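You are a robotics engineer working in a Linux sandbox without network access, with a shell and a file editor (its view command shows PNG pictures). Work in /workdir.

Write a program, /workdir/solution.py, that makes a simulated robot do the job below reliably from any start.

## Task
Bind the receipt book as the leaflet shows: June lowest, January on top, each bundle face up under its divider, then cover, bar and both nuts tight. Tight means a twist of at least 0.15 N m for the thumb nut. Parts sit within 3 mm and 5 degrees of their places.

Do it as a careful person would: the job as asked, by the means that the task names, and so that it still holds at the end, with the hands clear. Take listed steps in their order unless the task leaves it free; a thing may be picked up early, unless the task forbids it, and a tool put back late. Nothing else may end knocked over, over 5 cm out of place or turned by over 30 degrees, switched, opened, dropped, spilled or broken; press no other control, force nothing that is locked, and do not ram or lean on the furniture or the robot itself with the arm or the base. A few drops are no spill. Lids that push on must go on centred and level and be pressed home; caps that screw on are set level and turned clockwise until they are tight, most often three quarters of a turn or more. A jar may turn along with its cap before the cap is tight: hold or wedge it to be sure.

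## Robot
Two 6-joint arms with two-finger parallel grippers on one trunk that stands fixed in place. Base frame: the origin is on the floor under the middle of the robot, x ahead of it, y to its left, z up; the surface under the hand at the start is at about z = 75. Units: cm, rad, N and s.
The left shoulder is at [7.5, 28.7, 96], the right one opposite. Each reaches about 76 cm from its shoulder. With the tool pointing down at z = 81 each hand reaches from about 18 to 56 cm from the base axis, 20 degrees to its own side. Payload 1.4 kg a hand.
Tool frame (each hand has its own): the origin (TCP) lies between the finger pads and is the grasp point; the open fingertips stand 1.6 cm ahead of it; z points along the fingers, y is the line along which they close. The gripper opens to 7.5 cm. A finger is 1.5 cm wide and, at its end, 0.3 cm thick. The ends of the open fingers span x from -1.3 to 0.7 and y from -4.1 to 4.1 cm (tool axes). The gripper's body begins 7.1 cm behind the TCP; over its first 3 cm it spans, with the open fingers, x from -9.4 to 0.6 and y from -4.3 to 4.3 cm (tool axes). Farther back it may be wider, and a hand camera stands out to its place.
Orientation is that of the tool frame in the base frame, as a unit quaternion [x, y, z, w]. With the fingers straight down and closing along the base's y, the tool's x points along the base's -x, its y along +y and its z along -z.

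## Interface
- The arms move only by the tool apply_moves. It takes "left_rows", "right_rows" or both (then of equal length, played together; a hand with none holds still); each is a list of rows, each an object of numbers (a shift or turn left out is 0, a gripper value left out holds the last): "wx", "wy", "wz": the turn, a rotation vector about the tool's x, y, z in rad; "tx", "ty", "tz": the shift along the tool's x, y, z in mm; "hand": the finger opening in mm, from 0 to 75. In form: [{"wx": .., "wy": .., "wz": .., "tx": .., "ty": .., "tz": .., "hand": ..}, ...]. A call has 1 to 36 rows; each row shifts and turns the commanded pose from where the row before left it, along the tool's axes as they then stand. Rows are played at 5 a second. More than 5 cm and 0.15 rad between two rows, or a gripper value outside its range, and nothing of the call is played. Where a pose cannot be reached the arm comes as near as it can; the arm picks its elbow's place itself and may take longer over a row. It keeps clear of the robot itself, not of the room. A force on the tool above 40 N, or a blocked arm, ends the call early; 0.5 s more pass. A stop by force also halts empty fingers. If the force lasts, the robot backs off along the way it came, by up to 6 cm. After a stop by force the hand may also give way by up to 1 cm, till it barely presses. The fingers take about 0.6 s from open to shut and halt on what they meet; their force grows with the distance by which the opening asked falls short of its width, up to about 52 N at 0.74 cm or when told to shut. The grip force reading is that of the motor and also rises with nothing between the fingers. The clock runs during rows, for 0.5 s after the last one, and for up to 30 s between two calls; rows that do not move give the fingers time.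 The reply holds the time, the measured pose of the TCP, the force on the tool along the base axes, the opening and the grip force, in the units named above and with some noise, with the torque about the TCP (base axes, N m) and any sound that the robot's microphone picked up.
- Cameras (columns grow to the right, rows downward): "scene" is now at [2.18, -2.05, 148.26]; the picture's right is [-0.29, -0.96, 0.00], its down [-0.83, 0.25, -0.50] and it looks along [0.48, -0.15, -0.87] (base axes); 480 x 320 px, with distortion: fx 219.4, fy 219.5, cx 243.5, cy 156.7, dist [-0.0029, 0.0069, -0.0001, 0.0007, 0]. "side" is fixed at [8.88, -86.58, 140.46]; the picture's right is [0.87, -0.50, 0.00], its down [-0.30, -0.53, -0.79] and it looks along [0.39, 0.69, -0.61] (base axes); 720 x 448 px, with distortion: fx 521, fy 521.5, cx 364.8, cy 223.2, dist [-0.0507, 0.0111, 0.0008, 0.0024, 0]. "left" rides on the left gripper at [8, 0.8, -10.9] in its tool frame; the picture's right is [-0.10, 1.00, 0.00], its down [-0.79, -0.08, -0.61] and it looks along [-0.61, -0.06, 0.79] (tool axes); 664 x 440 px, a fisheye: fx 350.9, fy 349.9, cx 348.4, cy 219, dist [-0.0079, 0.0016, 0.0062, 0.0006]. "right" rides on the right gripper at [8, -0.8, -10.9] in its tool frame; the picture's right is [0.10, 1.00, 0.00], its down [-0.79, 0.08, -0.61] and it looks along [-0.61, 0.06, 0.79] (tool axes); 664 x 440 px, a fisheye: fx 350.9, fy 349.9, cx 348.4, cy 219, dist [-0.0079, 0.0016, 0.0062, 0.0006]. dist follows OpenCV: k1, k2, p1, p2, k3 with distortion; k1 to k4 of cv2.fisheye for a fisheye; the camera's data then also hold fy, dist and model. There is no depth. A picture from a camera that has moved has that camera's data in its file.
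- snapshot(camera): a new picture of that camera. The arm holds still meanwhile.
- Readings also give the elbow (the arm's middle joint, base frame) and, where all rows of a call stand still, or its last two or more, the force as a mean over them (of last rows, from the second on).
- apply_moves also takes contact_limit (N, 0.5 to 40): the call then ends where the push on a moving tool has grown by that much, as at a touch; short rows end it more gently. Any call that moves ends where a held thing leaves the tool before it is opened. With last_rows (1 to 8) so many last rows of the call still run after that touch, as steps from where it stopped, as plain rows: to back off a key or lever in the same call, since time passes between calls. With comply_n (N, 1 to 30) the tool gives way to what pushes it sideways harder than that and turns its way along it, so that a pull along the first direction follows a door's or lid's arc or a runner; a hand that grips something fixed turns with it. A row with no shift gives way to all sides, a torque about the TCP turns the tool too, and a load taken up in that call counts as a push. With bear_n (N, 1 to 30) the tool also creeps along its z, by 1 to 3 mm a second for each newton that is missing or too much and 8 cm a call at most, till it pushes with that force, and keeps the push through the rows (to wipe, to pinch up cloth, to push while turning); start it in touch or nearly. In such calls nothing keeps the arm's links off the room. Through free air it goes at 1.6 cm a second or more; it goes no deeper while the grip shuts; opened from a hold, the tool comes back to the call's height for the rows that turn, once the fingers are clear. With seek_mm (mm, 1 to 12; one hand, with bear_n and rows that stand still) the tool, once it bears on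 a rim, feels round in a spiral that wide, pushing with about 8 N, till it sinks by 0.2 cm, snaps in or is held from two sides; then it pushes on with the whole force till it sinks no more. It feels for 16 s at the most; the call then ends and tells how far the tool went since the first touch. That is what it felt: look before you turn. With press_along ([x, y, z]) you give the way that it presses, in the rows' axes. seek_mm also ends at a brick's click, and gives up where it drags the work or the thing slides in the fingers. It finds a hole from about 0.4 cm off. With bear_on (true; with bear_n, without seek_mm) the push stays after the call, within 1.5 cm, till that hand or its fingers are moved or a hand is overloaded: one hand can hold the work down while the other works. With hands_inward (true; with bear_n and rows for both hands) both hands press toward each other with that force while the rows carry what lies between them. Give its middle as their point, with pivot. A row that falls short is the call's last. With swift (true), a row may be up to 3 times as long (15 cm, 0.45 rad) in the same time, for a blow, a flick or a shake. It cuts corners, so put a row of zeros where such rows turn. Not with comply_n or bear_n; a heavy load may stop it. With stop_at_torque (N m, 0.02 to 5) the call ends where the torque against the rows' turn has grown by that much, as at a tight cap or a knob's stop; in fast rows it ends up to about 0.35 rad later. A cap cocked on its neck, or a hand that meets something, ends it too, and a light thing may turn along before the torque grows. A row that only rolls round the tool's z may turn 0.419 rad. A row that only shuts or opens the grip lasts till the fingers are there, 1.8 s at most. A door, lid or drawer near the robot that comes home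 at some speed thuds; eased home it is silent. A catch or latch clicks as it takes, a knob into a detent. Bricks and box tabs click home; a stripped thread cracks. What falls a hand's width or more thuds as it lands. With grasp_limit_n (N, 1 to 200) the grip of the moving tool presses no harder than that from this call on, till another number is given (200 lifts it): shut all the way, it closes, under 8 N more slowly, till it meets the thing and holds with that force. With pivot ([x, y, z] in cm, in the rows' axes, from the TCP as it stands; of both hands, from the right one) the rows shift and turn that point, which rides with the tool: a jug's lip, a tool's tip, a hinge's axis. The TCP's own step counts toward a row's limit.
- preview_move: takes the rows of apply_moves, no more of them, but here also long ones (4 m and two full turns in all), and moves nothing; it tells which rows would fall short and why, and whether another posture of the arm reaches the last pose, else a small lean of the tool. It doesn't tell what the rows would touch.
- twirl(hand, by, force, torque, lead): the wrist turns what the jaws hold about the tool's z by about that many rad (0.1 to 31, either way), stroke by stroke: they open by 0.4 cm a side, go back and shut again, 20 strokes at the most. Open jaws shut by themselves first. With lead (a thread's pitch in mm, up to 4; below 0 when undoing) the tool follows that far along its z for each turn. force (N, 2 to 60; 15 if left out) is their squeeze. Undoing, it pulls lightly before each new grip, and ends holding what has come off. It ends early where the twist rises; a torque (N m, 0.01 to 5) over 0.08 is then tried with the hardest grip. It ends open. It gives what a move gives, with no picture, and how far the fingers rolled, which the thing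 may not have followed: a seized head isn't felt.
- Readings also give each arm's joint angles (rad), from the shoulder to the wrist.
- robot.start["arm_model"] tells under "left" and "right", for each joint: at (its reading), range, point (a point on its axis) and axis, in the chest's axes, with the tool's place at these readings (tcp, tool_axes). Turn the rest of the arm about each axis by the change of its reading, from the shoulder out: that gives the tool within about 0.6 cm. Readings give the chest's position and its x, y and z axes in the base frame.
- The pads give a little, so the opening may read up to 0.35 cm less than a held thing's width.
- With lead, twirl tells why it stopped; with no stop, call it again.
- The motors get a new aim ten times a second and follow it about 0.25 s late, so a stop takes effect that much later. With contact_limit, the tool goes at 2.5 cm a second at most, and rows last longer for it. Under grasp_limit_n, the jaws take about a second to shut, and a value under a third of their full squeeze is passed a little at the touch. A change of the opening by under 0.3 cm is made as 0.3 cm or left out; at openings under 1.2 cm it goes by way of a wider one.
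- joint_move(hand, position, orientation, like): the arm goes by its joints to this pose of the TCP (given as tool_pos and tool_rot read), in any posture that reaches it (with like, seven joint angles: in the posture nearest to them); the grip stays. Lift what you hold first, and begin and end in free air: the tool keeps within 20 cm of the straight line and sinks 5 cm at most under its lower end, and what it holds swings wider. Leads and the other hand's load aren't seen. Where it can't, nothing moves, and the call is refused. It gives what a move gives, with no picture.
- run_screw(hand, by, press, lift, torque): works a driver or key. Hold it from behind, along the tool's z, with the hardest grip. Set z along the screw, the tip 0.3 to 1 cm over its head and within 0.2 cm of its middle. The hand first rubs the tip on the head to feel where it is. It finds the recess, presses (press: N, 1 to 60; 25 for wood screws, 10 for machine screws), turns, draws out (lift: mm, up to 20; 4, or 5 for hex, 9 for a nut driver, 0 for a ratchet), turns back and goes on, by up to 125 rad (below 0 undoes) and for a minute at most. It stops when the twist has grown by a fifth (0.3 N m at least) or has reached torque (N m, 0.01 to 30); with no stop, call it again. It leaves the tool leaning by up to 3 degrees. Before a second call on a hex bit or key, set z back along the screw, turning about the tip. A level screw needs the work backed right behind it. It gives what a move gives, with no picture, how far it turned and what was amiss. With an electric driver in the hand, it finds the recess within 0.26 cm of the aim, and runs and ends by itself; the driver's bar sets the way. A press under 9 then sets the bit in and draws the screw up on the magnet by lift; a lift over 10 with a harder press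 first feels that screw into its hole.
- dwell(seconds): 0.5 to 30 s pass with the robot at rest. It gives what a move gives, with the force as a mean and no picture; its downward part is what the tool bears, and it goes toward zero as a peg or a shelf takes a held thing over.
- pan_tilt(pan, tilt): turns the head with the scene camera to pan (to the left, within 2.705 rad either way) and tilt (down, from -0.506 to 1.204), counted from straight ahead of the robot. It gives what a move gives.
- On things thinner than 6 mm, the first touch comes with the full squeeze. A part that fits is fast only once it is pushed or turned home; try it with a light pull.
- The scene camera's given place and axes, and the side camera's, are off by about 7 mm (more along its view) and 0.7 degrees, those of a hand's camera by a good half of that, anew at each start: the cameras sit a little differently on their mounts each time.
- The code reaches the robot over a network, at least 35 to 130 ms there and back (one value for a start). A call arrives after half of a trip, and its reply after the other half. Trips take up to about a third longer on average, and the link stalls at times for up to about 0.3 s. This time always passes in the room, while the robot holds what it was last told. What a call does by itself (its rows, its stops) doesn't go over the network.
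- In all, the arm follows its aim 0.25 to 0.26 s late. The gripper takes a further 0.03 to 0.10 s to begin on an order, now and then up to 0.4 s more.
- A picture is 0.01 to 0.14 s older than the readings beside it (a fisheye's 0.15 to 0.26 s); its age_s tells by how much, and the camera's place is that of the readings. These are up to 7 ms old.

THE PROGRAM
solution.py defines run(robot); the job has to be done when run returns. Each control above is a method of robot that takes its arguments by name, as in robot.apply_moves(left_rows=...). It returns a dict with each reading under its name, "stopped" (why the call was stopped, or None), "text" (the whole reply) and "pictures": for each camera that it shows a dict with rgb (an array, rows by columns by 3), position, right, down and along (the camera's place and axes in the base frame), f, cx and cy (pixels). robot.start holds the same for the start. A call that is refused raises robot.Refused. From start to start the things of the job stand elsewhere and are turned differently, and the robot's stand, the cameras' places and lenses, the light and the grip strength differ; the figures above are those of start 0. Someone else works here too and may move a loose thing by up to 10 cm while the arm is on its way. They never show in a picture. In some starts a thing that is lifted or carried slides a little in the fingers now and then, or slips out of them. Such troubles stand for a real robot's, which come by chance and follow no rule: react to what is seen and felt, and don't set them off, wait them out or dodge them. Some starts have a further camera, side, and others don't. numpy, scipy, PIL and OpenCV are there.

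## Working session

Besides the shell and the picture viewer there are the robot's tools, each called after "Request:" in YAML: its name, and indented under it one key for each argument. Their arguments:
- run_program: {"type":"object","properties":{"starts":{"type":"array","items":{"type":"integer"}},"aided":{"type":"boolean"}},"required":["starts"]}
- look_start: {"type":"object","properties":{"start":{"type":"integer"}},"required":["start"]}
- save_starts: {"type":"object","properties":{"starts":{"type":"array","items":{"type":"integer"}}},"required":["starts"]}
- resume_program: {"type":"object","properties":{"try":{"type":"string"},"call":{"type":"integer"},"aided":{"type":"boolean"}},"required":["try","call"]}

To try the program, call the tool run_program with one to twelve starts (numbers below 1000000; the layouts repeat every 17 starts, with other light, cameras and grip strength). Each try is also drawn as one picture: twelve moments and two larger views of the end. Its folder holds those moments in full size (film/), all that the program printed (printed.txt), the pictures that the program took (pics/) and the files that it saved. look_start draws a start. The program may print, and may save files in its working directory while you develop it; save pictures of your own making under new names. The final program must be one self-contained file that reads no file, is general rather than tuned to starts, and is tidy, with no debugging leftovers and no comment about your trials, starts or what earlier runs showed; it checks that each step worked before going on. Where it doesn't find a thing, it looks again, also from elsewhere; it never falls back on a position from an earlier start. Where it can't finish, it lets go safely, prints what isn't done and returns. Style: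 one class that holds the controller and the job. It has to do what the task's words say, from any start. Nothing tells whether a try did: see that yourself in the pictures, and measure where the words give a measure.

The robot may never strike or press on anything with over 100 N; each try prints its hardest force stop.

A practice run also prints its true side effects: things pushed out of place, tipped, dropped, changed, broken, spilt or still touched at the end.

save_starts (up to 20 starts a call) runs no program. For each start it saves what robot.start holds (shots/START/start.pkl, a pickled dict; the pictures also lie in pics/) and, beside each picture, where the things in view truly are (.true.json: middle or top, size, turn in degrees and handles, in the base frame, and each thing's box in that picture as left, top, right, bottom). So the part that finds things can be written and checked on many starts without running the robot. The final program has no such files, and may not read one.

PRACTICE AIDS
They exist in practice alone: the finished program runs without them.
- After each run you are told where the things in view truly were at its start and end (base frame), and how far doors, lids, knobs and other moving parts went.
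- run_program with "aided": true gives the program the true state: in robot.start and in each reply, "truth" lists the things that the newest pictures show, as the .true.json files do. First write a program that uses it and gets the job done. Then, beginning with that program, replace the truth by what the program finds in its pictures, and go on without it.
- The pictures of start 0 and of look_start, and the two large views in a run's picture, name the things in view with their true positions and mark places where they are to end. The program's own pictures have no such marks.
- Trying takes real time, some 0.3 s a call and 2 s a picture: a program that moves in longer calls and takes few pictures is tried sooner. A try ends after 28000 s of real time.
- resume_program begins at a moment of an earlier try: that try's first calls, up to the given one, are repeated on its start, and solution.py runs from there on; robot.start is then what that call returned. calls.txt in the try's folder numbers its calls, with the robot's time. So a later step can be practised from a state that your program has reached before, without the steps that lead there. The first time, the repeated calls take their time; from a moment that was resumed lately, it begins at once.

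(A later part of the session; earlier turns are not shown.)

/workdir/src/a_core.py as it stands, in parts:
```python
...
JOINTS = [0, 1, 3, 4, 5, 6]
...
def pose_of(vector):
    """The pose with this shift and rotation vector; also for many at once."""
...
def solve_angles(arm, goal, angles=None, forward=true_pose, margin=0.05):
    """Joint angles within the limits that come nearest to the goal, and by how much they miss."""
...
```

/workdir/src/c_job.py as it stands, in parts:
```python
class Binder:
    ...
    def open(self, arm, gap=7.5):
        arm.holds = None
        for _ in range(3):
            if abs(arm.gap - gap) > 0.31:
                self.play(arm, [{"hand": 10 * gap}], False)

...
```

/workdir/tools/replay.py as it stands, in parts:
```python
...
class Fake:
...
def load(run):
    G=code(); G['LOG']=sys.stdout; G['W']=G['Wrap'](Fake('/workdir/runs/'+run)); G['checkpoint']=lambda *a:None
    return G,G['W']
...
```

View /workdir/v/a.png

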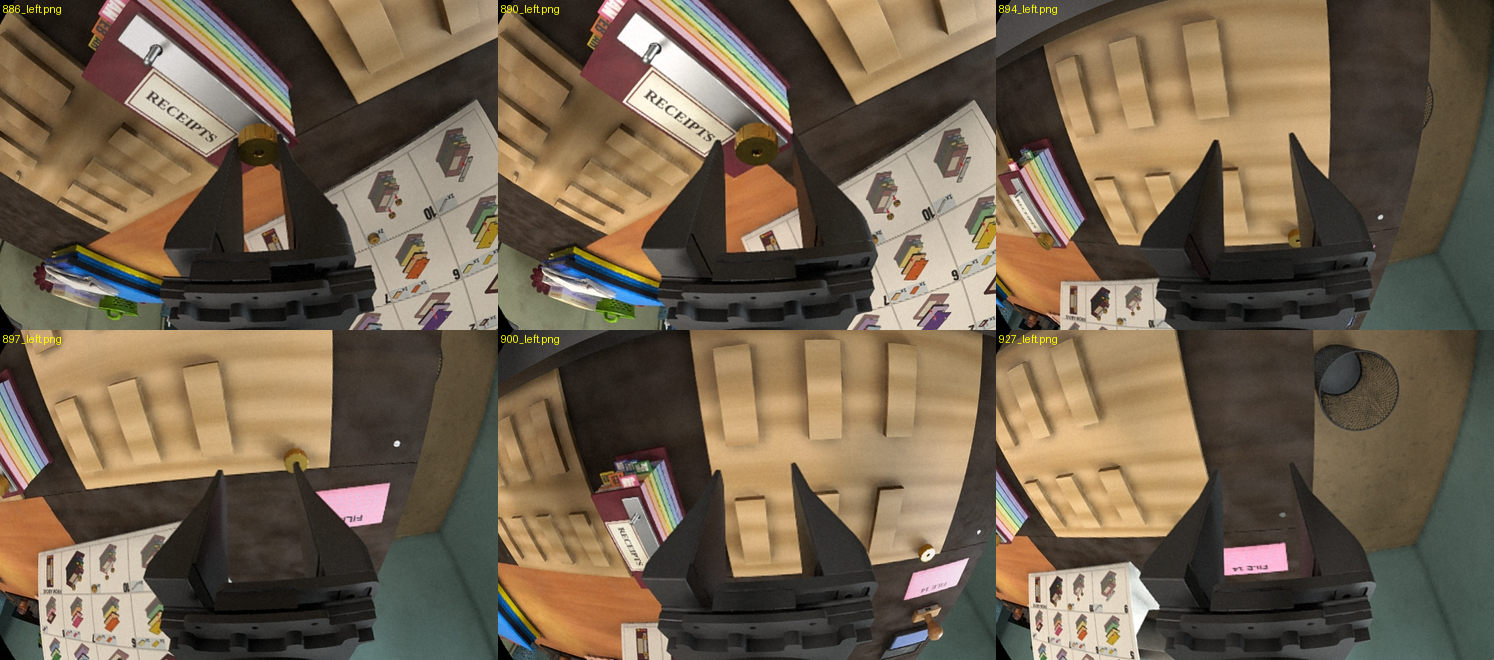

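```bash
cd /workdir/runs && ls 014_start1; cat 014_start1/printed.txt | cut -c1-300 | head; grep -n -A75 '== far nut right' 014_start1/log.txt | cut -c1-200 | head -80
```

```text
calls.txt
ev.pkl
film
film.png
log.txt
pics
printed.txt
rec.pkl
solution.py
state
Stopped: the far nut could not be put in place. Not done: far nut, near nut.
165:[664 823] == far nut right lean 12 
166-[668 831]    inspect True 0.9,3.5,0.0mm 0.0,0.0,0.0deg
167-[675 842]    shut 2.44 15.1
168-[679 848]    held 2.3,0.8,1.8mm -0.0,-0.0,0.0deg gap 2.44 q 0.92 w 0.83
169-[679 848]    tip q 1.00 0.6,0.5,0.0mm -0.0,0.0,0.0deg
170-[693 861]    hover (0.00 0.00) 2.3,0.2,6.5mm 0.1,-0.7,0.9deg F [ 1.2  0.7 -0.2] true 0.5,-1.0,6.0mm 0.0,0.0,-71.0deg
171-[694 863]    down (0.00 0.00) 0.4,1.5,-5.4mm 0.3,-0.4,0.9deg F [-1.1 -0.1 -1.3] 
172-[698 869]    nut seen [0.03 0.19 0.11] across -0.03 q 0.90
173-[700 872]    shut 2.32 26.8
174-[701 873]    pressed 2.2,1.0,5.5mm -0.6,-1.6,68.9deg [ 1.  -0.4  7.1] [0.02 0.12 0.01] 2.32 
175-[703 880]    turned 2.6,-1.2,4.5mm 0.5,-1.6,-68.1deg [-2.  -1.2  3.4] [-0.07  0.08  0.04] 2.31 [([51.2, -15.1, 83.0], -91.0, 0), ([55.2, -15.1, 84.2], 58.0, 0)]
176-[707 883]    nut seen [0.28 0.18 0.12] across 0.33 q 0.94
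177-[710 890]    nut seen [-0.11 -0.02  0.13] across 0.11 q 0.92
178-[712 892]    shut 2.35 27.8
179-[713 894]    pressed 2.9,1.7,4.8mm -0.6,-1.4,68.8deg [0.4 0.5 6.7] [0.   0.19 0.05] 2.35 
180-[715 901]    turned 3.4,-5.0,4.1mm 0.2,-2.0,-68.0deg [2.5 0.4 2.8] [-0.13  0.13 -0.01] 2.31 [([51.3, -15.1, 83.0], -92.0, 0), ([55.3, -15.1, 84.2], -84.0, 0)]
181-[719 904]    nut seen [0.32 0.08 0.13] across 0.29 q 0.95
182-[722 910]    nut seen [-0.03 -0.19  0.1 ] across 0.04 q 0.97
183-[724 913]    shut 2.32 27.0
184-[725 914]    pressed 3.5,2.2,7.7mm -0.4,-1.8,68.6deg [-1.1 -0.4  7.9] [0.   0.09 0.07] 2.32 
185-[727 921]    turned 4.1,-6.1,6.6mm 0.1,-2.2,-68.4deg [-4.5 -1.5  1.4] [ 0.04 -0.05  0.07] 2.31 [([51.5, -14.9, 83.0], -93.0, 0), ([55.5, -15.1, 84.2], 133.0, 0)]
186-[731 925]    nut seen [0.35 0.04 0.12] across 0.30 q 0.81
187-[734 931]    nut seen [ 0.02 -0.33  0.09] across -0.01 q 0.95
188-[736 934]    shut 2.33 27.1
189-[737 935]    pressed 3.2,1.9,7.8mm -0.5,-1.2,69.0deg [0.6 0.5 5.1] [0.01 0.21 0.04] 2.33 
190-[739 942]    turned 4.1,-7.9,6.1mm -0.5,-2.3,-68.3deg [-4.9 -2.8  3.3] [ 0.12 -0.15  0.08] 2.31 [([51.7, -14.9, 83.0], -93.0, 0), ([55.7, -15.0, 84.1], -8.0, 0)]
191-[743 946]    nut seen [0.4  0.02 0.11] across 0.32 q 0.94
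192-[746 952]    nut seen [ 0.32 -0.22  0.14] across -0.30 q 0.89
193-[748 956]    shut 0.0 42.9
194-[748 956] TROUBLE the fingers missed the far nut
195-[751 959]   ! apply_moves None [('right hand out of reach, approached as far as the arm can', "row 1 (row 1: the arm can't take that pose from this posture; short by 0.4 cm and 0.0 rad)")]
196-[757 967]    nut seen [ 0.91 -0.51  0.11] across -0.73 q 0.88
197-[759 970]    shut 2.25 26.5
198-[760 972]    pressed -5.4,-0.1,-0.4mm 0.0,0.1,-5.7deg [-0.4  0.7  7.1] [-0.05 -0.06 -0.01] 2.25 
199-[762 973]    turned -5.4,-1.5,-0.3mm -0.3,0.4,5.3deg [ 0.4 -1.4  4.7] [ 0.06 -0.03 -0.02] 2.25 [([53.0, -14.3, 83.0], -100.0, 0), ([57.0, -15.0, 84.1], -9.0, 0)]
200-[766 977]    nut seen [0.72 0.29 0.1 ] across -0.05 q 0.84
201-[769 979]    nut seen [0.69 0.25 0.1 ] across 0.07 q 0.91
202-[771 982]    shut 2.38 27.7
203-[772 983]    pressed -0.8,0.2,1.4mm -0.1,-0.8,-5.7deg [-0.1 -0.7  7.7] [-0.01 -0.05 -0.02] 2.38 
204-[774 985]    turned -1.1,-1.3,1.1mm -0.3,-0.8,5.3deg [-3.5 -1.5  4.2] [ 0.12  0.03 -0.02] 2.39 [([53.0, -14.3, 83.0], -100.0, 0), ([57.0, -15.0, 84.1], 3.0, 0)]
205-[778 988]    nut seen [0.65 0.25 0.12] across -0.05 q 0.93
206-[781 990]    nut seen [0.75 0.27 0.13] across 0.07 q 0.86
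207-[783 993]    shut 2.35 26.6
208-[784 995]    pressed -1.2,-0.6,-1.1mm 0.3,-0.8,-6.2deg [ 0.7 -1.4  7.4] [ 0.06 -0.02 -0.04] 2.35 
209-[786 996]    turned -1.6,-0.6,-1.4mm 0.1,-0.6,5.2deg [-2.5 -1.7  4.4] [ 0.13  0.01 -0.05] 2.35 [([53.0, -14.3, 83.0], -100.0, 0), ([57.0, -15.0, 84.1], 14.0, 0)]
210-[790 1000]    nut seen [0.7  0.31 0.09] across -0.02 q 0.88
211-[793 1002]    nut seen [0.7  0.23 0.13] across 0.05 q 0.82
212-[795 1005]    shut 2.33 25.9
213-[796 1006]    pressed -0.6,-0.8,1.8mm -0.1,-0.7,-5.8deg [ 0.3 -0.4  8.4] [-0.02 -0.04 -0.03] 2.33 
214-[798 1008]    turned -0.5,-1.2,2.0mm -0.4,-0.9,5.4deg [1.6 0.1 5.8] [ 0.11  0.08 -0.04] 2.33 [([53.0, -14.3, 83.0], -100.0, 0), ([57.0, -14.9, 84.2], 25.0, 0)]
215-[802 1011]    nut seen [0.77 0.29 0.06] across -0.07 q 0.82
216-[805 1013]    nut seen [0.79 0.24 0.1 ] across 0.03 q 0.86
217-[807 1016]    shut 2.39 27.1
218-[808 1018]    pressed -1.5,-0.2,-0.8mm 0.1,-0.8,-5.8deg [ 0.4 -0.1  7.3] [-0.12 -0.03  0.01] 2.4 
219-[810 1019]    turned -1.5,-1.3,-0.5mm -0.0,-0.8,5.1deg [1.8 0.9 5.3] [ 0.08  0.03 -0.08] 2.39 [([53.0, -14.3, 83.0], -100.0, 0), ([57.0, -14.9, 84.2], 36.0, 0)]
220-[814 1023]    nut seen [0.73 0.23 0.09] across -0.11 q 0.90
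221-[817 1025]    nut seen [0.73 0.3  0.12] across 0.10 q 0.88
222-[819 1028]    shut 2.36 27.5
223-[820 1029]    pressed -0.6,0.3,1.0mm 0.1,-1.1,-6.0deg [ 0.8 -0.7  7. ] [ 0.04 -0.03 -0.01] 2.36 
224-[822 1031]    turned -0.6,-0.9,0.2mm -0.1,-1.1,5.2deg [-4.9 -0.7  4. ] [ 0.08 -0.07 -0.08] 2.36 [([53.0, -14.3, 83.0], -100.0, 0), ([57.0, -14.9, 84.2], 48.0, 0)]
225-[826 1034]    nut seen [0.63 0.23 0.09] across -0.06 q 0.91
226-[829 1036]    nut seen [0.71 0.32 0.08] across 0.13 q 0.93
227-[831 1039]    shut 2.29 27.5
228-[832 1040]    pressed -4.3,0.3,-1.1mm 0.0,-0.2,-5.8deg [ 0.7 -0.3  6.8] [ 0.01 -0.04 -0.02] 2.29 
229-[834 1042]    turned -4.4,-1.9,-1.2mm -0.2,-0.2,5.5deg [ 1.  -0.7  6.6] [ 0.11 -0.04 -0.09] 2.29 [([53.0, -14.3, 83.0], -100.0, 0), ([57.0, -14.9, 84.2], 60.0, 0)]
230-[838 1045]    nut seen [0.71 0.27 0.09] across -0.07 q 0.88
231-[841 1048]    nut seen [0.73 0.25 0.11] across 0.06 q 0.83
232-[843 1050]    shut 2.34 27.7
233-[844 1052]    pressed -2.6,-0.1,-0.5mm -0.0,-0.8,-5.8deg [0.4 0.2 5.4] [-0.09 -0.07  0.04] 2.34 
234-[846 1054]    turned -3.0,-1.8,-0.7mm -0.4,-0.6,5.1deg [-0.5 -1.   4.9] [ 0.   -0.02 -0.04] 2.33 [([53.0, -14.3, 83.0], -100.0, 0), ([57.0, -14.9, 84.2], 69.0, 0)]
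235-[850 1057]    nut seen [0.72 0.3  0.09] across -0.03 q 0.90
236-[853 1059]    nut seen [0.72 0.21 0.11] across 0.03 q 0.93
237-[855 1062]    shut 2.33 27.1
238-[856 1063]    pressed -5.9,0.4,-6.0mm -0.1,0.5,-6.1deg [-1.2  0.1  4.6] [ 0.   -0.07 -0.02] 2.32 
239-[858 1065]    turned -5.8,-1.3,-5.7mm -0.3,0.6,5.3deg [ 0.6 -0.6  3.2] [0.14 0.02 0.01] 2.32 [([53.0, -14.3, 83.0], -100.0, 0), ([57.1, -14.9, 84.2], 80.0, 0)]
240-[862 1069]    nut seen [0.73 0.26 0.14] across -0.09 q 0.92
```

```bash
cd /workdir/runs && sed -n '/== far nut/,$p' 014_start2/log.txt | cut -c1-220 | head -70
```

```text
[598 752] == far nut left lean 16 relay
[601 755]    inspect True 0.3,-0.0,3.5mm 0.0,0.0,-0.0deg
[608 766]    shut 2.44 13.0
[610 773]   ! apply_moves None [('left hand out of reach, approached as far as the arm can', 'row 20 (row 20: the arm would meet the other arm; short by 0.7 cm and 0.035 rad)')]
[612 773]    held 5.2,0.1,0.7mm 0.0,-0.1,0.0deg gap 2.44 q 0.80 w 0.62
[613 775]   ! apply_moves None [('left hand out of reach, approached as far as the arm can', 'row 2 (row 2: the arm would meet the other arm; short by 0.5 cm and 0.017 rad)')]
[614 775]   ! apply_moves None [('left hand out of reach, approached as far as the arm can', 'row 1 (row 1: the arm would meet the other arm; short by 0.4 cm and 0.017 rad)')]
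[615 776]   ! apply_moves None [('left hand out of reach, approached as far as the arm can', 'row 1 (row 1: the arm would meet the other arm; short by 0.4 cm and 0.017 rad)')]
[616 777]   ! apply_moves None [('left hand out of reach, approached as far as the arm can', 'row 1 (row 1: the arm would meet the other arm; short by 0.4 cm and 0.017 rad)')]
[617 778]   ! apply_moves None [('left hand out of reach, approached as far as the arm can', 'row 1 (row 1: the arm would meet the other arm; short by 0.3 cm and 0.017 rad)')]
[618 779]   ! apply_moves None [('left hand out of reach, approached as far as the arm can', 'row 1 (row 1: the arm would meet the other arm; short by 0.3 cm and 0.017 rad)')]
[619 779]   ! apply_moves None [('left hand out of reach, approached as far as the arm can', 'row 1 (row 1: the arm would meet the other arm; short by 0.4 cm and 0.017 rad)')]
[620 780]   ! apply_moves None [('left hand out of reach, approached as far as the arm can', 'row 1 (row 1: the arm would meet the other arm; short by 0.3 cm and 0.017 rad)')]
[621 781]   ! apply_moves None [('left hand out of reach, approached as far as the arm can', 'row 1 (row 1: the arm would meet the other arm; short by 0.4 cm and 0.017 rad)')]
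[622 782]   ! apply_moves None [('left hand out of reach, approached as far as the arm can', 'row 1 (row 1: the arm would meet the other arm; short by 0.4 cm and 0.017 rad)')]
[623 783]   ! apply_moves None [('left hand out of reach, approached as far as the arm can', 'row 1 (row 1: the arm would meet the other arm; short by 0.4 cm and 0.017 rad)')]
[624 784]   ! apply_moves None [('left hand out of reach, approached as far as the arm can', 'row 1 (row 1: the arm would meet the other arm; short by 0.4 cm and 0.017 rad)')]
[625 784]   ! apply_moves None [('left hand out of reach, approached as far as the arm can', 'row 1 (row 1: the arm would meet the other arm; short by 0.3 cm and 0.017 rad)')]
[627 787] == far nut right lean 12 
[634 796]    inspect False 0.0,0.0,0.0mm 0.0,0.0,-0.0deg
[675 852]    searched far nut 497.1,351.6,771.2mm 0.0,-0.1,-0.0deg
[675 852] == far nut left lean 16 relay
[679 856]    inspect True -1.3,-0.7,2.8mm 0.0,0.0,-0.0deg
[686 867]    shut 2.35 13.8
[688 874]   ! apply_moves None [('left hand out of reach, approached as far as the arm can', 'row 22 (row 22: the arm would meet the other arm; short by 0.9 cm and 0.035 rad)')]
[690 874]    held 3.8,0.1,1.9mm 0.0,-0.1,-0.0deg gap 2.35 q 0.92 w 0.75
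[691 876]   ! apply_moves None [('left hand out of reach, approached as far as the arm can', 'row 2 (row 2: the arm would meet the other arm; short by 0.4 cm and 0.017 rad)')]
[692 876]   ! apply_moves None [('left hand out of reach, approached as far as the arm can', 'row 1 (row 1: the arm would meet the other arm; short by 0.4 cm and 0.017 rad)')]
[693 877]   ! apply_moves None [('left hand out of reach, approached as far as the arm can', 'row 1 (row 1: the arm would meet the other arm; short by 0.4 cm and 0.017 rad)')]
[694 878]   ! apply_moves None [('left hand out of reach, approached as far as the arm can', 'row 1 (row 1: the arm would meet the other arm; short by 0.4 cm and 0.017 rad)')]
[695 879]   ! apply_moves None [('left hand out of reach, approached as far as the arm can', 'row 1 (row 1: the arm would meet the other arm; short by 0.3 cm and 0.017 rad)')]
[696 880]   ! apply_moves None [('left hand out of reach, approached as far as the arm can', 'row 1 (row 1: the arm would meet the other arm; short by 0.4 cm and 0.017 rad)')]
[697 880]   ! apply_moves None [('left hand out of reach, approached as far as the arm can', 'row 1 (row 1: the arm would meet the other arm; short by 0.4 cm and 0.017 rad)')]
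[698 881]   ! apply_moves None [('left hand out of reach, approached as far as the arm can', 'row 1 (row 1: the arm would meet the other arm; short by 0.3 cm and 0.017 rad)')]
[699 882]   ! apply_moves None [('left hand out of reach, approached as far as the arm can', 'row 1 (row 1: the arm would meet the other arm; short by 0.3 cm and 0.017 rad)')]
[700 883]   ! apply_moves None [('left hand out of reach, approached as far as the arm can', 'row 1 (row 1: the arm would meet the other arm; short by 0.4 cm and 0.017 rad)')]
[701 884]   ! apply_moves None [('left hand out of reach, approached as far as the arm can', 'row 1 (row 1: the arm would meet the other arm; short by 0.3 cm and 0.017 rad)')]
[702 884]   ! apply_moves None [('left hand out of reach, approached as far as the arm can', 'row 1 (row 1: the arm would meet the other arm; short by 0.4 cm and 0.017 rad)')]
[703 885]   ! apply_moves None [('left hand out of reach, approached as far as the arm can', 'row 1 (row 1: the arm would meet the other arm; short by 0.3 cm and 0.017 rad)')]
[705 888] == far nut right lean 12 
[712 897]    inspect False 0.0,0.0,0.0mm 0.0,0.0,-0.0deg
[734 925]    searched far nut 264.3,-88.6,789.7mm 0.8,0.1,-0.0deg
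[734 925] == far nut right lean 12 
[741 934]    inspect False 0.0,0.0,0.0mm 0.0,0.0,-0.0deg
[744 937]    searched far nut 267.8,-111.1,776.8mm 0.0,0.2,0.0deg
[744 937] == far nut right lean 12 
[747 941]    inspect True 2.5,-3.1,-10.8mm 0.0,0.0,0.0deg
[754 952]    shut 2.35 13.4
[755 954]   ! apply_moves stopped in row 5 (right hand): the held thing left the tool; the commanded pose is now the measured one [('stopped in row 5 (right hand)', 'the held thing left the tool; the commanded pose is no
[755 954] TROUBLE the right hand was stopped: stopped in row 5 (right hand): the held thing left the tool; the commanded pose is now the measured one
[762 962]    searched far nut 272.6,-112.7,768.9mm 0.1,0.0,0.0deg
[762 962] == far nut right lean 12 
[765 965]    book right top q 0.79 w 0.00 posts q 0.97 w 0.94 top-in-book -1.1,0.5,71.8mm 0.5,0.7,-0.1deg | 416.9,-62.3,757.3mm 0.0,-0.0,1.0deg
[768 968]    inspect True 0.9,-1.1,-2.9mm 0.0,0.0,0.0deg
[775 980]    shut 2.35 13.3
[779 985]    held 3.1,0.0,0.8mm -0.0,0.0,0.0deg gap 2.35 q 0.67 w 0.25
[779 985]    tip q 1.00 0.4,-0.2,0.0mm 0.0,0.0,-0.0deg
[793 998]    hover (0.00 0.00) 0.8,0.2,4.5mm 0.1,-0.3,-1.1deg F [-0.4  0.2 -0.2] true 2.5,0.0,7.0mm -0.0,-0.0,-127.0deg
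[794 1000]    down (0.00 0.00) -1.0,0.0,-8.6mm 0.1,0.2,-1.1deg F [-0.5 -0.1  0. ] 
[800 1009]    shut 2.32 29.6
[801 1010]    pressed 0.9,0.8,-0.3mm -0.2,-0.3,68.6deg [ 0.2 -1.   9. ] [0.07 0.11 0.02] 2.32 
[803 1017]    turned 2.2,-0.8,-0.4mm 0.2,-1.0,-68.3deg [-1.  -1.4  5.6] [-0.02  0.03  0.05] 2.32 [([41.0, -5.1, 83.0], -90.0, 1), ([45.1, -5.2, 84.0], 2.0, 179)]
[807 1021] TROUBLE the far nut is not to be seen on its post
[817 1036]    shut 2.35 26.5
[818 1037]    pressed 0.2,0.2,-1.4mm -0.8,-0.6,68.8deg [ 0.  -0.5  7.9] [-0.01  0.13  0.  ] 2.35 
[820 1044]    turned 1.7,-0.9,-2.1mm 0.7,-0.9,-68.4deg [-2.9 -1.6  4.7] [-0.07  0.01  0.06] 2.32 [([41.0, -5.1, 83.0], -90.0, 2), ([45.1, -5.2, 84.0], -141.0, 178)]
[824 1047] TROUBLE the far nut is not to be seen on its post
[834 1062]    shut 2.35 26.1
[835 1064]    pressed 0.7,0.1,-2.2mm -0.3,-0.3,68.9deg [1.7 0.8 7.3] [0.03 0.07 0.05] 2.35 
[837 1070]    turned 1.7,-0.9,-2.4mm 0.3,-0.6,-67.9deg [-2.  -1.8  5.1] [-0.04  0.04  0.07] 2.32 [([40.9, -5.1, 83.0], -90.0, 2), ([45.0, -5.2, 84.0], 76.0, 178)]
```

```bash
cd /workdir && sed -n '/== far nut/,$p' runs/014_start2/log.txt | cut -c1-200 | tail -14; cat > tools/w1.py <<'E'
from ev import *
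F=Fake('/workdir/runs/014_start1')
st=pickle.load(open(sorted(glob.glob(F.run+'/state/*'))[-1],'rb')); arm=st['arms'][1]
print(arm.limits.T, arm.trim, arm.errors[:8])
for n in list(range(678,728)):
    k,kw,e=F.rec[n-1]
    if k=='apply_moves': print(n,len(kw.get('right_rows',[])),np.array(e['right_joint angles'])[JOINTS].round(3).tolist(),e['right_tool_pos'],e['right_force'])
print(sorted(os.listdir(F.run+'/state')))
m=F.start['arm_model']['right']; print(m)
E
cd tools && python w1.py
```

```text
[841 1074] TROUBLE the far nut is not to be seen on its post
[851 1089]    shut 2.38 29.5
[852 1090]    pressed 0.7,0.5,-1.3mm -0.4,-0.3,69.0deg [1.2 0.2 9.2] [0.01 0.08 0.04] 2.38 
[854 1097]    turned 2.5,-0.5,-1.2mm 0.7,-0.8,-67.8deg [0.5 0.  5.7] [-0.02 -0.01  0.05] 2.32 [([41.0, -5.1, 83.0], -90.0, 1), ([45.1, -5.2, 83.9], -67.0, 179)]
[858 1100] TROUBLE the far nut is not to be seen on its post
[863 1109]    nut seen [ 0.18 -0.35 -0.22] across -0.07 q 0.77
[865 1112]    shut 2.38 28.6
[866 1114]    pressed 0.4,0.0,-1.0mm -0.2,-0.8,68.6deg [-0.6  0.   8.5] [0.01 0.1  0.  ] 2.38 
[868 1120]    turned 1.5,0.2,-1.6mm 0.7,-0.7,-67.9deg [-2.2 -0.4  6.8] [-0.02  0.01  0.02] 2.35 [([40.9, -5.1, 83.0], -90.0, 1), ([45.1, -5.2, 83.9], 150.0, 179)]
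[877 1133]    shut 2.38 29.0
[878 1134]    pressed 0.1,0.0,-0.6mm -0.3,-0.3,68.6deg [2.  1.3 6. ] [-0.02  0.09  0.01] 2.38 
[880 1141]    turned 1.6,-0.2,-1.5mm 0.8,-0.8,-68.0deg [-2.9 -2.2  5.8] [-0.05  0.05  0.05] 2.35 [([40.9, -5.0, 83.0], -90.0, 1), ([45.1, -5.2, 83.9], 7.0, 179)]
[884 1144] TROUBLE the far nut is not to be seen on its post
[887 1150] END
[[-2.58 -1.54  0.03 -1.54  0.03 -2.06]
 [ 3.02  2.06  3.05  1.54  3.11  2.06]] [ 0.    0.02 -0.04 -0.02  0.    0.01] [-0.    0.01 -0.03  0.04  0.02 -0.    0.    0.01]
678 1 [0.288, 0.998, 0.712, 1.175, 1.602, 0.281] [54.99, -14.78, 88.43] [-1.0, 0.1, -0.7]
680 2 [0.286, 1.0, 0.737, 1.164, 1.604, 0.276] [54.72, -14.97, 87.75] [5.1, 1.9, 0.2]
681 1 [0.284, 0.981, 0.778, 1.126, 1.602, 0.276] [54.89, -15.04, 87.63] [0.9, 0.9, -0.3]
682 2 [0.284, 0.977, 0.794, 1.119, 1.604, 0.276] [54.77, -15.05, 87.46] [0.9, -0.6, -0.7]
683 2 [0.288, 0.977, 0.805, 1.108, 1.604, 0.276] [54.74, -14.92, 87.08] [1.6, 0.7, -0.2]
684 3 [0.284, 0.976, 0.77, 1.134, 1.604, 0.279] [54.92, -14.98, 88.13] [-0.8, -1.1, 0.1]
685 2 [0.284, 0.983, 0.778, 1.133, 1.604, 0.278] [54.73, -15.08, 87.59] [-1.1, 0.3, -0.8]
686 2 [0.286, 0.981, 0.789, 1.115, 1.602, 0.274] [54.91, -14.94, 87.36] [2.1, 1.6, 0.3]
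687 2 [0.288, 0.979, 0.801, 1.107, 1.602, 0.281] [54.81, -14.86, 87.16] [0.3, -0.6, -0.2]
688 3 [0.286, 0.979, 0.756, 1.145, 1.604, 0.274] [54.94, -14.92, 88.33] [-2.3, -1.1, -0.5]
689 2 [0.283, 0.981, 0.775, 1.127, 1.604, 0.278] [54.94, -15.05, 87.72] [-3.3, 0.0, -1.5]
690 2 [0.29, 0.981, 0.794, 1.114, 1.6, 0.276] [54.77, -14.72, 87.26] [-2.9, -1.3, -1.5]
691 1 [0.284, 0.974, 0.808, 1.101, 1.606, 0.279] [54.9, -15.06, 87.21] [3.1, 2.0, -0.1]
692 1 [0.284, 0.974, 0.812, 1.1, 1.607, 0.279] [54.84, -15.08, 87.11] [1.2, 0.7, -0.2]
694 9 [0.286, 0.972, 0.859, 1.056, 1.599, 0.279] [54.69, -14.86, 86.02] [-1.1, -0.1, -1.3]
695 1 [0.286, 0.972, 0.864, 1.051, 1.6, 0.274] [54.69, -14.9, 85.86] [0.0, -0.1, -0.4]
696 15 [0.3, 1.035, 0.721, 1.244, 1.351, -1.176] [55.48, -15.02, 86.38] [-3.1, -0.6, 0.1]
697 1 [0.302, 1.035, 0.719, 1.244, 1.353, -1.176] [55.5, -15.0, 86.43] [-0.1, 0.5, 0.3]
699 1 [0.302, 1.038, 0.714, 1.236, 1.349, -1.18] [55.75, -14.82, 86.36] [4.0, 1.2, 0.5]
700 2 [0.3, 1.037, 0.717, 1.251, 1.344, -1.182] [55.32, -14.92, 86.3] [-0.5, 1.1, 0.8]
701 4 [0.3, 1.005, 0.784, 1.201, 1.346, -1.18] [55.33, -15.02, 86.19] [1.0, -0.4, 7.1]
702 31 [0.278, 1.009, 0.782, 1.199, 1.747, 1.175] [55.32, -14.82, 86.12] [-2.0, -1.2, 3.4]
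704 4 [0.278, 1.03, 0.737, 1.234, 1.742, 1.171] [55.31, -14.75, 86.24] [-1.4, -1.0, 0.4]
705 1 [0.278, 1.045, 0.702, 1.251, 1.744, 1.171] [55.48, -14.67, 86.36] [-1.7, -0.1, 0.2]
706 1 [0.278, 1.045, 0.702, 1.251, 1.744, 1.171] [55.48, -14.67, 86.36] [-1.7, 0.0, 0.9]
708 23 [0.304, 1.072, 0.654, 1.274, 1.353, -1.176] [55.83, -14.75, 86.32] [-2.6, -0.4, -0.4]
709 1 [0.304, 1.07, 0.654, 1.274, 1.353, -1.176] [55.84, -14.75, 86.34] [-2.2, 0.7, -0.2]
711 1 [0.305, 1.063, 0.675, 1.253, 1.351, -1.178] [55.9, -14.64, 86.16] [4.1, 0.5, 0.3]
712 2 [0.305, 1.054, 0.689, 1.262, 1.346, -1.178] [55.49, -14.65, 86.22] [-1.2, -0.8, -0.3]
713 4 [0.305, 1.031, 0.74, 1.222, 1.347, -1.173] [55.49, -14.67, 86.12] [0.4, 0.5, 6.7]
714 31 [0.278, 1.026, 0.75, 1.211, 1.756, 1.173] [55.64, -14.94, 86.08] [2.5, 0.4, 2.8]
716 4 [0.279, 1.066, 0.668, 1.269, 1.751, 1.169] [55.61, -14.73, 86.13] [-3.6, -1.7, -1.4]
717 1 [0.279, 1.056, 0.686, 1.251, 1.747, 1.169] [55.76, -14.66, 86.32] [1.0, 0.4, 0.4]
718 1 [0.279, 1.056, 0.686, 1.251, 1.747, 1.169] [55.76, -14.66, 86.32] [1.6, 0.5, 0.1]
720 23 [0.307, 1.086, 0.606, 1.288, 1.351, -1.175] [56.33, -14.37, 86.88] [3.3, 0.5, 0.0]
721 1 [0.307, 1.086, 0.606, 1.288, 1.351, -1.175] [56.33, -14.42, 86.83] [0.8, 0.4, -0.2]
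723 1 [0.305, 1.084, 0.607, 1.286, 1.349, -1.175] [56.38, -14.42, 86.91] [-2.6, -0.4, -1.2]
724 2 [0.307, 1.073, 0.639, 1.285, 1.34, -1.171] [55.73, -14.41, 86.56] [0.8, 0.9, 0.8]
725 4 [0.307, 1.051, 0.689, 1.248, 1.342, -1.169] [55.71, -14.4, 86.41] [-1.1, -0.4, 7.9]
726 31 [0.278, 1.045, 0.705, 1.236, 1.759, 1.18] [55.92, -14.83, 86.33] [-4.5, -1.5, 1.4]
['0056_June_bundle.pkl', '0056_survey.pkl', '0100_June_divider.pkl', '0132_May_bundle.pkl', '0200_May_divider.pkl', '0233_April_bundle.pkl', '0264_April_divider.pkl', '0296_March_bundle.pkl', '0351_March_divider.pkl', '0383_February_bundle.pkl', '0419_February_divider.pkl', '0458_January_bundle.pkl', '0532_January_divider.pkl', '0563_cover.pkl', '0597_bar.pkl', '0639_far_nut.pkl', '0695_tighten.pkl', '0751_tighten.pkl', '1044_tighten.pkl', '1337_tighten.pkl', '1349_tighten.pkl', '1359_tighten.pkl']
{'at': [-0.02513, 0.0274, 0.0, 1.6345, 1.47498, 1.56608, -0.03281], 'range': [[-2.58309, 3.01942], [-1.53589, 2.05949], [0.0, 0.0], [0.03491, 3.05433], [-1.53589, 1.53589], [0.03491, 3.10669], [-2.05949, 2.05949]], 'point': [[6.0, -30.0, -4.09], [8.0, -30.05, 0.0], [8.0, -30.05, 0.0], [8.72, -30.07, 26.39], [33.66, -30.69, 30.13], [37.64, -30.79, 22.75], [33.71, -30.68, 19.2]], 'axis': [[0.0, 0.0, 1.0], [0.0251, 0.9997, 0.0], [0.0, 0.0, 0.0], [0.0251, 0.9997, 0.0], [0.0251, 0.9997, 0.0], [-0.9997, 0.0251, -0.0045], [0.0047, 0.0046, -1.0]], 'slides': [False, False, False, False, False, False, False], 'tcp': [29.37, -30.65, 6.08], 'tool_axes': [[-1.0, -0.0078, -0.0047], [-0.0078, 1.0, 0.0045], [0.0047, 0.0046, -1.0]]}
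```

```bash
cd /workdir && cat > tools/w1.py <<'E'
from ev import *
np.set_printoptions(precision=3)
for run in ('014_start1','014_start2','014_start24','014_start8','012_start0','012_start13'):
  for f in sorted(glob.glob('/workdir/runs/%s/state/*'%run))[3:18:3]+glob.glob('/workdir/runs/%s/state/0695*'%run):
    st=pickle.load(open(f,'rb'))
    print(run,os.path.basename(f)[:12],st['arms'][0].trim,st['arms'][1].trim)
F=Fake('/workdir/runs/014_start1')
st=pickle.load(open(F.run+'/state/0639_far_nut.pkl','rb')); arm=st['arms'][1]
C=arm.command; q=arm.angles
for n in range(640,728):
    k,kw,e=F.rec[n-1]
    if k=='apply_moves' and 'right_rows' in kw:
        for r in kw['right_rows']: C=C@pose_of([r.get(a,0)/10 for a in('tx','ty','tz')]+[r.get(a,0) for a in('wx','wy','wz')])
        a=np.array(e['right_joint angles'])[JOINTS]; q=solve_angles(arm,C,a,read_pose,-.01)[0]
        if n>676 or n%3==0: print(n,len(kw['right_rows']),q,'cmd-meas',((q-a)*1000).round(0),(C[:3,3]-e['right_tool_pos']).round(2))
E
cd tools && python w1.py
```

```text
014_start1 0132_May_bun [-0.001  0.001 -0.001 -0.001 -0.001  0.001] [-0.001 -0.01   0.011 -0.009 -0.001 -0.001]
014_start1 0264_April_d [-0.001  0.001 -0.001 -0.001 -0.001  0.001] [ 0.001 -0.013  0.015 -0.012 -0.002 -0.003]
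014_start1 0383_Februar [-0.002  0.004 -0.008 -0.003 -0.001  0.   ] [ 0.002 -0.012  0.007 -0.    -0.004 -0.001]
014_start1 0532_January [-0.006  0.002 -0.01   0.006 -0.003 -0.003] [-0.001 -0.026  0.035 -0.02  -0.002 -0.005]
014_start1 0639_far_nut [-0.006  0.002 -0.01   0.006 -0.003 -0.003] [-0.004 -0.021  0.03  -0.014 -0.001 -0.012]
014_start1 0695_tighten [-0.005 -0.003 -0.003  0.001 -0.003 -0.005] [-0.001 -0.032  0.04  -0.021 -0.003 -0.009]
014_start2 0132_May_bun [-0.002  0.002 -0.008  0.005 -0.    -0.001] [ 0.002  0.002 -0.004 -0.002 -0.     0.002]
014_start2 0244_April_d [ 0.001 -0.004  0.004 -0.002 -0.001  0.004] [ 0.002 -0.004  0.003  0.002 -0.004  0.001]
014_start2 0356_Februar [-0.003 -0.001 -0.     0.    -0.001 -0.003] [ 0.002 -0.    -0.004  0.004  0.001  0.005]
014_start2 0481_January [ 0.    -0.009  0.01  -0.006  0.     0.001] [-0.002  0.002 -0.004  0.007 -0.002  0.002]
014_start2 0594_far_nut [ 0.003 -0.006  0.008 -0.002  0.     0.002] [ 0.001 -0.    -0.005  0.004  0.     0.004]
014_start24 0131_May_bun [-0.005  0.002  0.    -0.003 -0.002 -0.   ] [ 0.002 -0.004 -0.004  0.004  0.003 -0.001]
014_start24 0235_April_d [ 0.002 -0.001 -0.004  0.002 -0.002  0.007] [-0.004 -0.002 -0.003  0.003  0.001 -0.006]
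014_start24 0351_Februar [ 0.004 -0.005  0.004 -0.003 -0.002  0.004] [ 0.003 -0.007  0.005 -0.005 -0.     0.001]
014_start24 0465_January [ 0.002 -0.002 -0.     0.002  0.002  0.006] [ 0.001 -0.005  0.002  0.001 -0.002 -0.001]
014_start24 0564_far_nut [ 0.001  0.001 -0.002  0.001 -0.001  0.004] [-0.    -0.007  0.008 -0.002  0.     0.002]
014_start8 0183_May_bun [-0.003  0.006 -0.007  0.006  0.    -0.006] [ 0.002 -0.008  0.005 -0.001  0.001  0.002]
014_start8 0339_April_d [ 0.    -0.01   0.011 -0.006  0.002  0.001] [-0.005 -0.006  0.007 -0.001 -0.    -0.004]
014_start8 0459_Februar [ 0.003 -0.004  0.     0.003  0.002  0.002] [ 0.002 -0.013  0.014 -0.007  0.001  0.003]
014_start8 0574_January [ 0.003 -0.014  0.013 -0.009  0.001 -0.001] [-0.006 -0.011  0.007 -0.    -0.004 -0.007]
012_start0 0132_May_bun [ 0.003  0.004  0.001 -0.002  0.001  0.002] [ 0.001  0.006 -0.02   0.014 -0.    -0.   ]
012_start0 0286_April_d [-0.    -0.001 -0.002 -0.002 -0.002 -0.   ] [-0.001  0.01  -0.028  0.018 -0.    -0.001]
012_start0 0416_Februar [-0.006 -0.001 -0.004  0.001 -0.002 -0.004] [ 0.001  0.006 -0.016  0.007  0.002 -0.003]
012_start0 0541_January [ 0.001 -0.003  0.001 -0.003 -0.001  0.004] [-0.001  0.005 -0.013  0.006  0.001 -0.003]
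012_start13 0126_May_bun [-0.001  0.002 -0.006  0.002 -0.003 -0.   ] [-0.003 -0.002  0.002 -0.003 -0.006 -0.003]
012_start13 0322_April_d [ 0.003 -0.016  0.02  -0.009 -0.005  0.003] [ 0.001  0.002  0.    -0.006 -0.009 -0.001]
012_start13 0421_Februar [-0.005 -0.01   0.009  0.004 -0.006 -0.007] [ 0.     0.01  -0.021  0.018  0.001 -0.002]
012_start13 0534_January [-0.001 -0.013  0.009 -0.001 -0.006  0.001] [-0.003  0.008 -0.015  0.016 -0.    -0.006]
012_start13 0887_far_nut [-0.009 -0.006  0.002  0.006 -0.007 -0.009] [-0.001  0.007 -0.003  0.003 -0.005 -0.004]
666 13 [ 0.675  0.537  1.697  0.659  1.544 -0.013] cmd-meas [  3.  -8.  32. -15.   3. -10.] [-0.52 -0.35 -0.46]
669 3 [0.691 0.568 1.735 0.594 1.548 0.008] cmd-meas [  5.  -8.  32. -15.   2.  -1.] [-0.64 -0.26 -0.43]
672 2 [0.691 0.59  1.769 0.538 1.539 0.016] cmd-meas [  2. -10.  32. -14.  -2.  -1.] [-0.64 -0.34 -0.34]
675 2 [0.699 0.623 1.792 0.48  1.549 0.017] cmd-meas [  3. -12.  26.  -7.  -3.  -6.] [-0.55 -0.32 -0.13]
677 10 [0.283 0.983 0.744 1.166 1.603 0.274] cmd-meas [ -5. -14.  18.  -5.   1.  -7.] [-0.12 -0.3   0.15]
678 1 [0.283 0.983 0.744 1.166 1.603 0.274] cmd-meas [ -5. -15.  32.  -9.   1.  -7.] [-0.29 -0.36 -0.05]
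680 2 [0.281 0.959 0.799 1.13  1.604 0.265] cmd-meas [ -5. -41.  62. -34.   0. -11.] [-0.17 -0.39  0.37]
681 1 [0.28  0.947 0.825 1.105 1.603 0.264] cmd-meas [ -4. -34.  47. -21.   1. -12.] [-0.23 -0.34  0.42]
682 2 [0.282 0.947 0.839 1.096 1.605 0.267] cmd-meas [ -2. -30.  45. -23.   1.  -9.] [-0.23 -0.25  0.27]
683 2 [0.286 0.946 0.851 1.081 1.604 0.268] cmd-meas [ -2. -31.  46. -27.  -0.  -8.] [-0.18 -0.18  0.35]
684 3 [0.282 0.953 0.807 1.122 1.602 0.273] cmd-meas [ -2. -23.  37. -12.  -2.  -6.] [-0.32 -0.26  0.08]
685 2 [0.281 0.955 0.825 1.109 1.597 0.264] cmd-meas [ -3. -28.  47. -24.  -7. -14.] [-0.28 -0.19  0.05]
686 2 [0.284 0.948 0.839 1.094 1.596 0.263] cmd-meas [ -2. -33.  50. -21.  -6. -11.] [-0.37 -0.15  0.32]
687 2 [0.286 0.945 0.851 1.082 1.598 0.273] cmd-meas [ -2. -34.  50. -25.  -4.  -8.] [-0.31 -0.12  0.31]
688 3 [0.285 0.952 0.807 1.123 1.603 0.263] cmd-meas [ -1. -27.  51. -22.  -1. -11.] [-0.39 -0.25 -0.08]
689 2 [0.283 0.947 0.825 1.103 1.601 0.272] cmd-meas [  0. -34.  50. -24.  -3.  -6.] [-0.3  -0.07  0.32]
690 2 [0.289 0.946 0.839 1.094 1.597 0.268] cmd-meas [ -1. -35.  45. -20.  -3.  -8.] [-0.31 -0.08  0.49]
691 1 [0.281 0.943 0.851 1.081 1.605 0.273] cmd-meas [ -3. -31.  43. -20.  -1.  -6.] [-0.25 -0.23  0.38]
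692 1 [0.281 0.943 0.851 1.081 1.605 0.273] cmd-meas [ -3. -31.  39. -19.  -2.  -6.] [-0.19 -0.21  0.48]
694 9 [0.284 0.951 0.904 1.031 1.596 0.266] cmd-meas [ -2. -21.  45. -25.  -3. -13.] [-0.25 -0.26 -0.14]
695 1 [0.284 0.951 0.904 1.031 1.596 0.266] cmd-meas [ -2. -21.  40. -20.  -4.  -8.] [-0.25 -0.22  0.02]
696 15 [ 0.302  1.01   0.78   1.219  1.345 -1.192] cmd-meas [  2. -25.  59. -25.  -6. -16.] [-0.52  0.01 -0.33]
697 1 [ 0.302  1.01   0.78   1.219  1.345 -1.192] cmd-meas [  0. -25.  61. -25.  -8. -16.] [-0.54 -0.01 -0.38]
699 1 [ 0.303  1.012  0.776  1.21   1.345 -1.194] cmd-meas [  1. -26.  62. -26.  -4. -14.] [-0.51 -0.08 -0.3 ]
700 2 [ 0.303  1.012  0.776  1.21   1.345 -1.194] cmd-meas [  3. -25.  59. -41.   1. -12.] [-0.08  0.02 -0.24]
701 4 [ 0.3    1.014  0.85   1.142  1.353 -1.191] cmd-meas [ -0.   9.  66. -59.   7. -11.] [-0.22 -0.22 -2.12]
702 31 [0.274 1.014 0.847 1.147 1.741 1.179] cmd-meas [ -4.   5.  65. -52.  -6.   4.] [-0.35 -0.16 -1.92]
704 4 [0.274 1.011 0.778 1.215 1.734 1.159] cmd-meas [ -4. -19.  41. -19.  -8. -12.] [-0.37 -0.14 -0.16]
705 1 [0.274 1.011 0.778 1.215 1.734 1.159] cmd-meas [ -4. -34.  76. -36. -10. -12.] [-0.54 -0.22 -0.28]
706 1 [0.274 1.011 0.778 1.215 1.734 1.159] cmd-meas [ -4. -34.  76. -36. -10. -12.] [-0.54 -0.22 -0.28]
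708 23 [ 0.305  1.038  0.729  1.239  1.346 -1.191] cmd-meas [  1. -34.  75. -35.  -7. -15.] [-0.49 -0.02 -0.34]
709 1 [ 0.305  1.038  0.729  1.239  1.346 -1.191] cmd-meas [  1. -32.  75. -35.  -7. -15.] [-0.5  -0.02 -0.36]
711 1 [ 0.305  1.019  0.75   1.216  1.345 -1.191] cmd-meas [  0. -44.  75. -37.  -6. -13.] [-0.33 -0.01  0.25]
712 2 [ 0.305  1.019  0.75   1.216  1.345 -1.191] cmd-meas [  0. -35.  61. -46.  -1. -13.] [ 0.08 -0.    0.19]
713 4 [ 0.304  1.015  0.824  1.144  1.346 -1.182] cmd-meas [ -1. -16.  84. -78.  -1.  -9.] [ 0.07 -0.08 -1.37]
714 31 [0.277 1.02  0.82  1.151 1.741 1.183] cmd-meas [ -1.  -6.  70. -60. -15.  10.] [-0.2   0.27 -1.44]
716 4 [0.277 1.02  0.748 1.22  1.733 1.162] cmd-meas [ -2. -46.  80. -49. -18.  -7.] [-0.23  0.14  0.31]
717 1 [0.277 1.02  0.748 1.22  1.733 1.162] cmd-meas [ -2. -36.  62. -31. -14.  -7.] [-0.38  0.07  0.12]
718 1 [0.277 1.02  0.748 1.22  1.733 1.162] cmd-meas [ -2. -36.  62. -31. -14.  -7.] [-0.38  0.07  0.12]
720 23 [ 0.307  1.044  0.702  1.242  1.345 -1.188] cmd-meas [  0. -42.  96. -46.  -6. -13.] [-0.57 -0.11 -0.46]
721 1 [ 0.307  1.044  0.702  1.242  1.345 -1.188] cmd-meas [  0. -42.  96. -46.  -6. -13.] [-0.57 -0.06 -0.41]
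723 1 [ 0.306  1.034  0.712  1.229  1.347 -1.182] cmd-meas [  1. -50. 105. -57.  -2.  -7.] [-0.45 -0.09 -0.23]
724 2 [ 0.306  1.034  0.712  1.229  1.347 -1.182] cmd-meas [ -1. -39.  73. -56.   7. -11.] [ 0.2  -0.1   0.12]
725 4 [ 0.308  1.031  0.791  1.154  1.354 -1.178] cmd-meas [  1. -20. 102. -94.  12.  -9.] [ 0.21 -0.14 -1.59]
726 31 [0.28  1.036 0.786 1.162 1.742 1.187] cmd-meas [  2.  -9.  81. -74. -17.   7.] [-0.11  0.4  -1.57]
```

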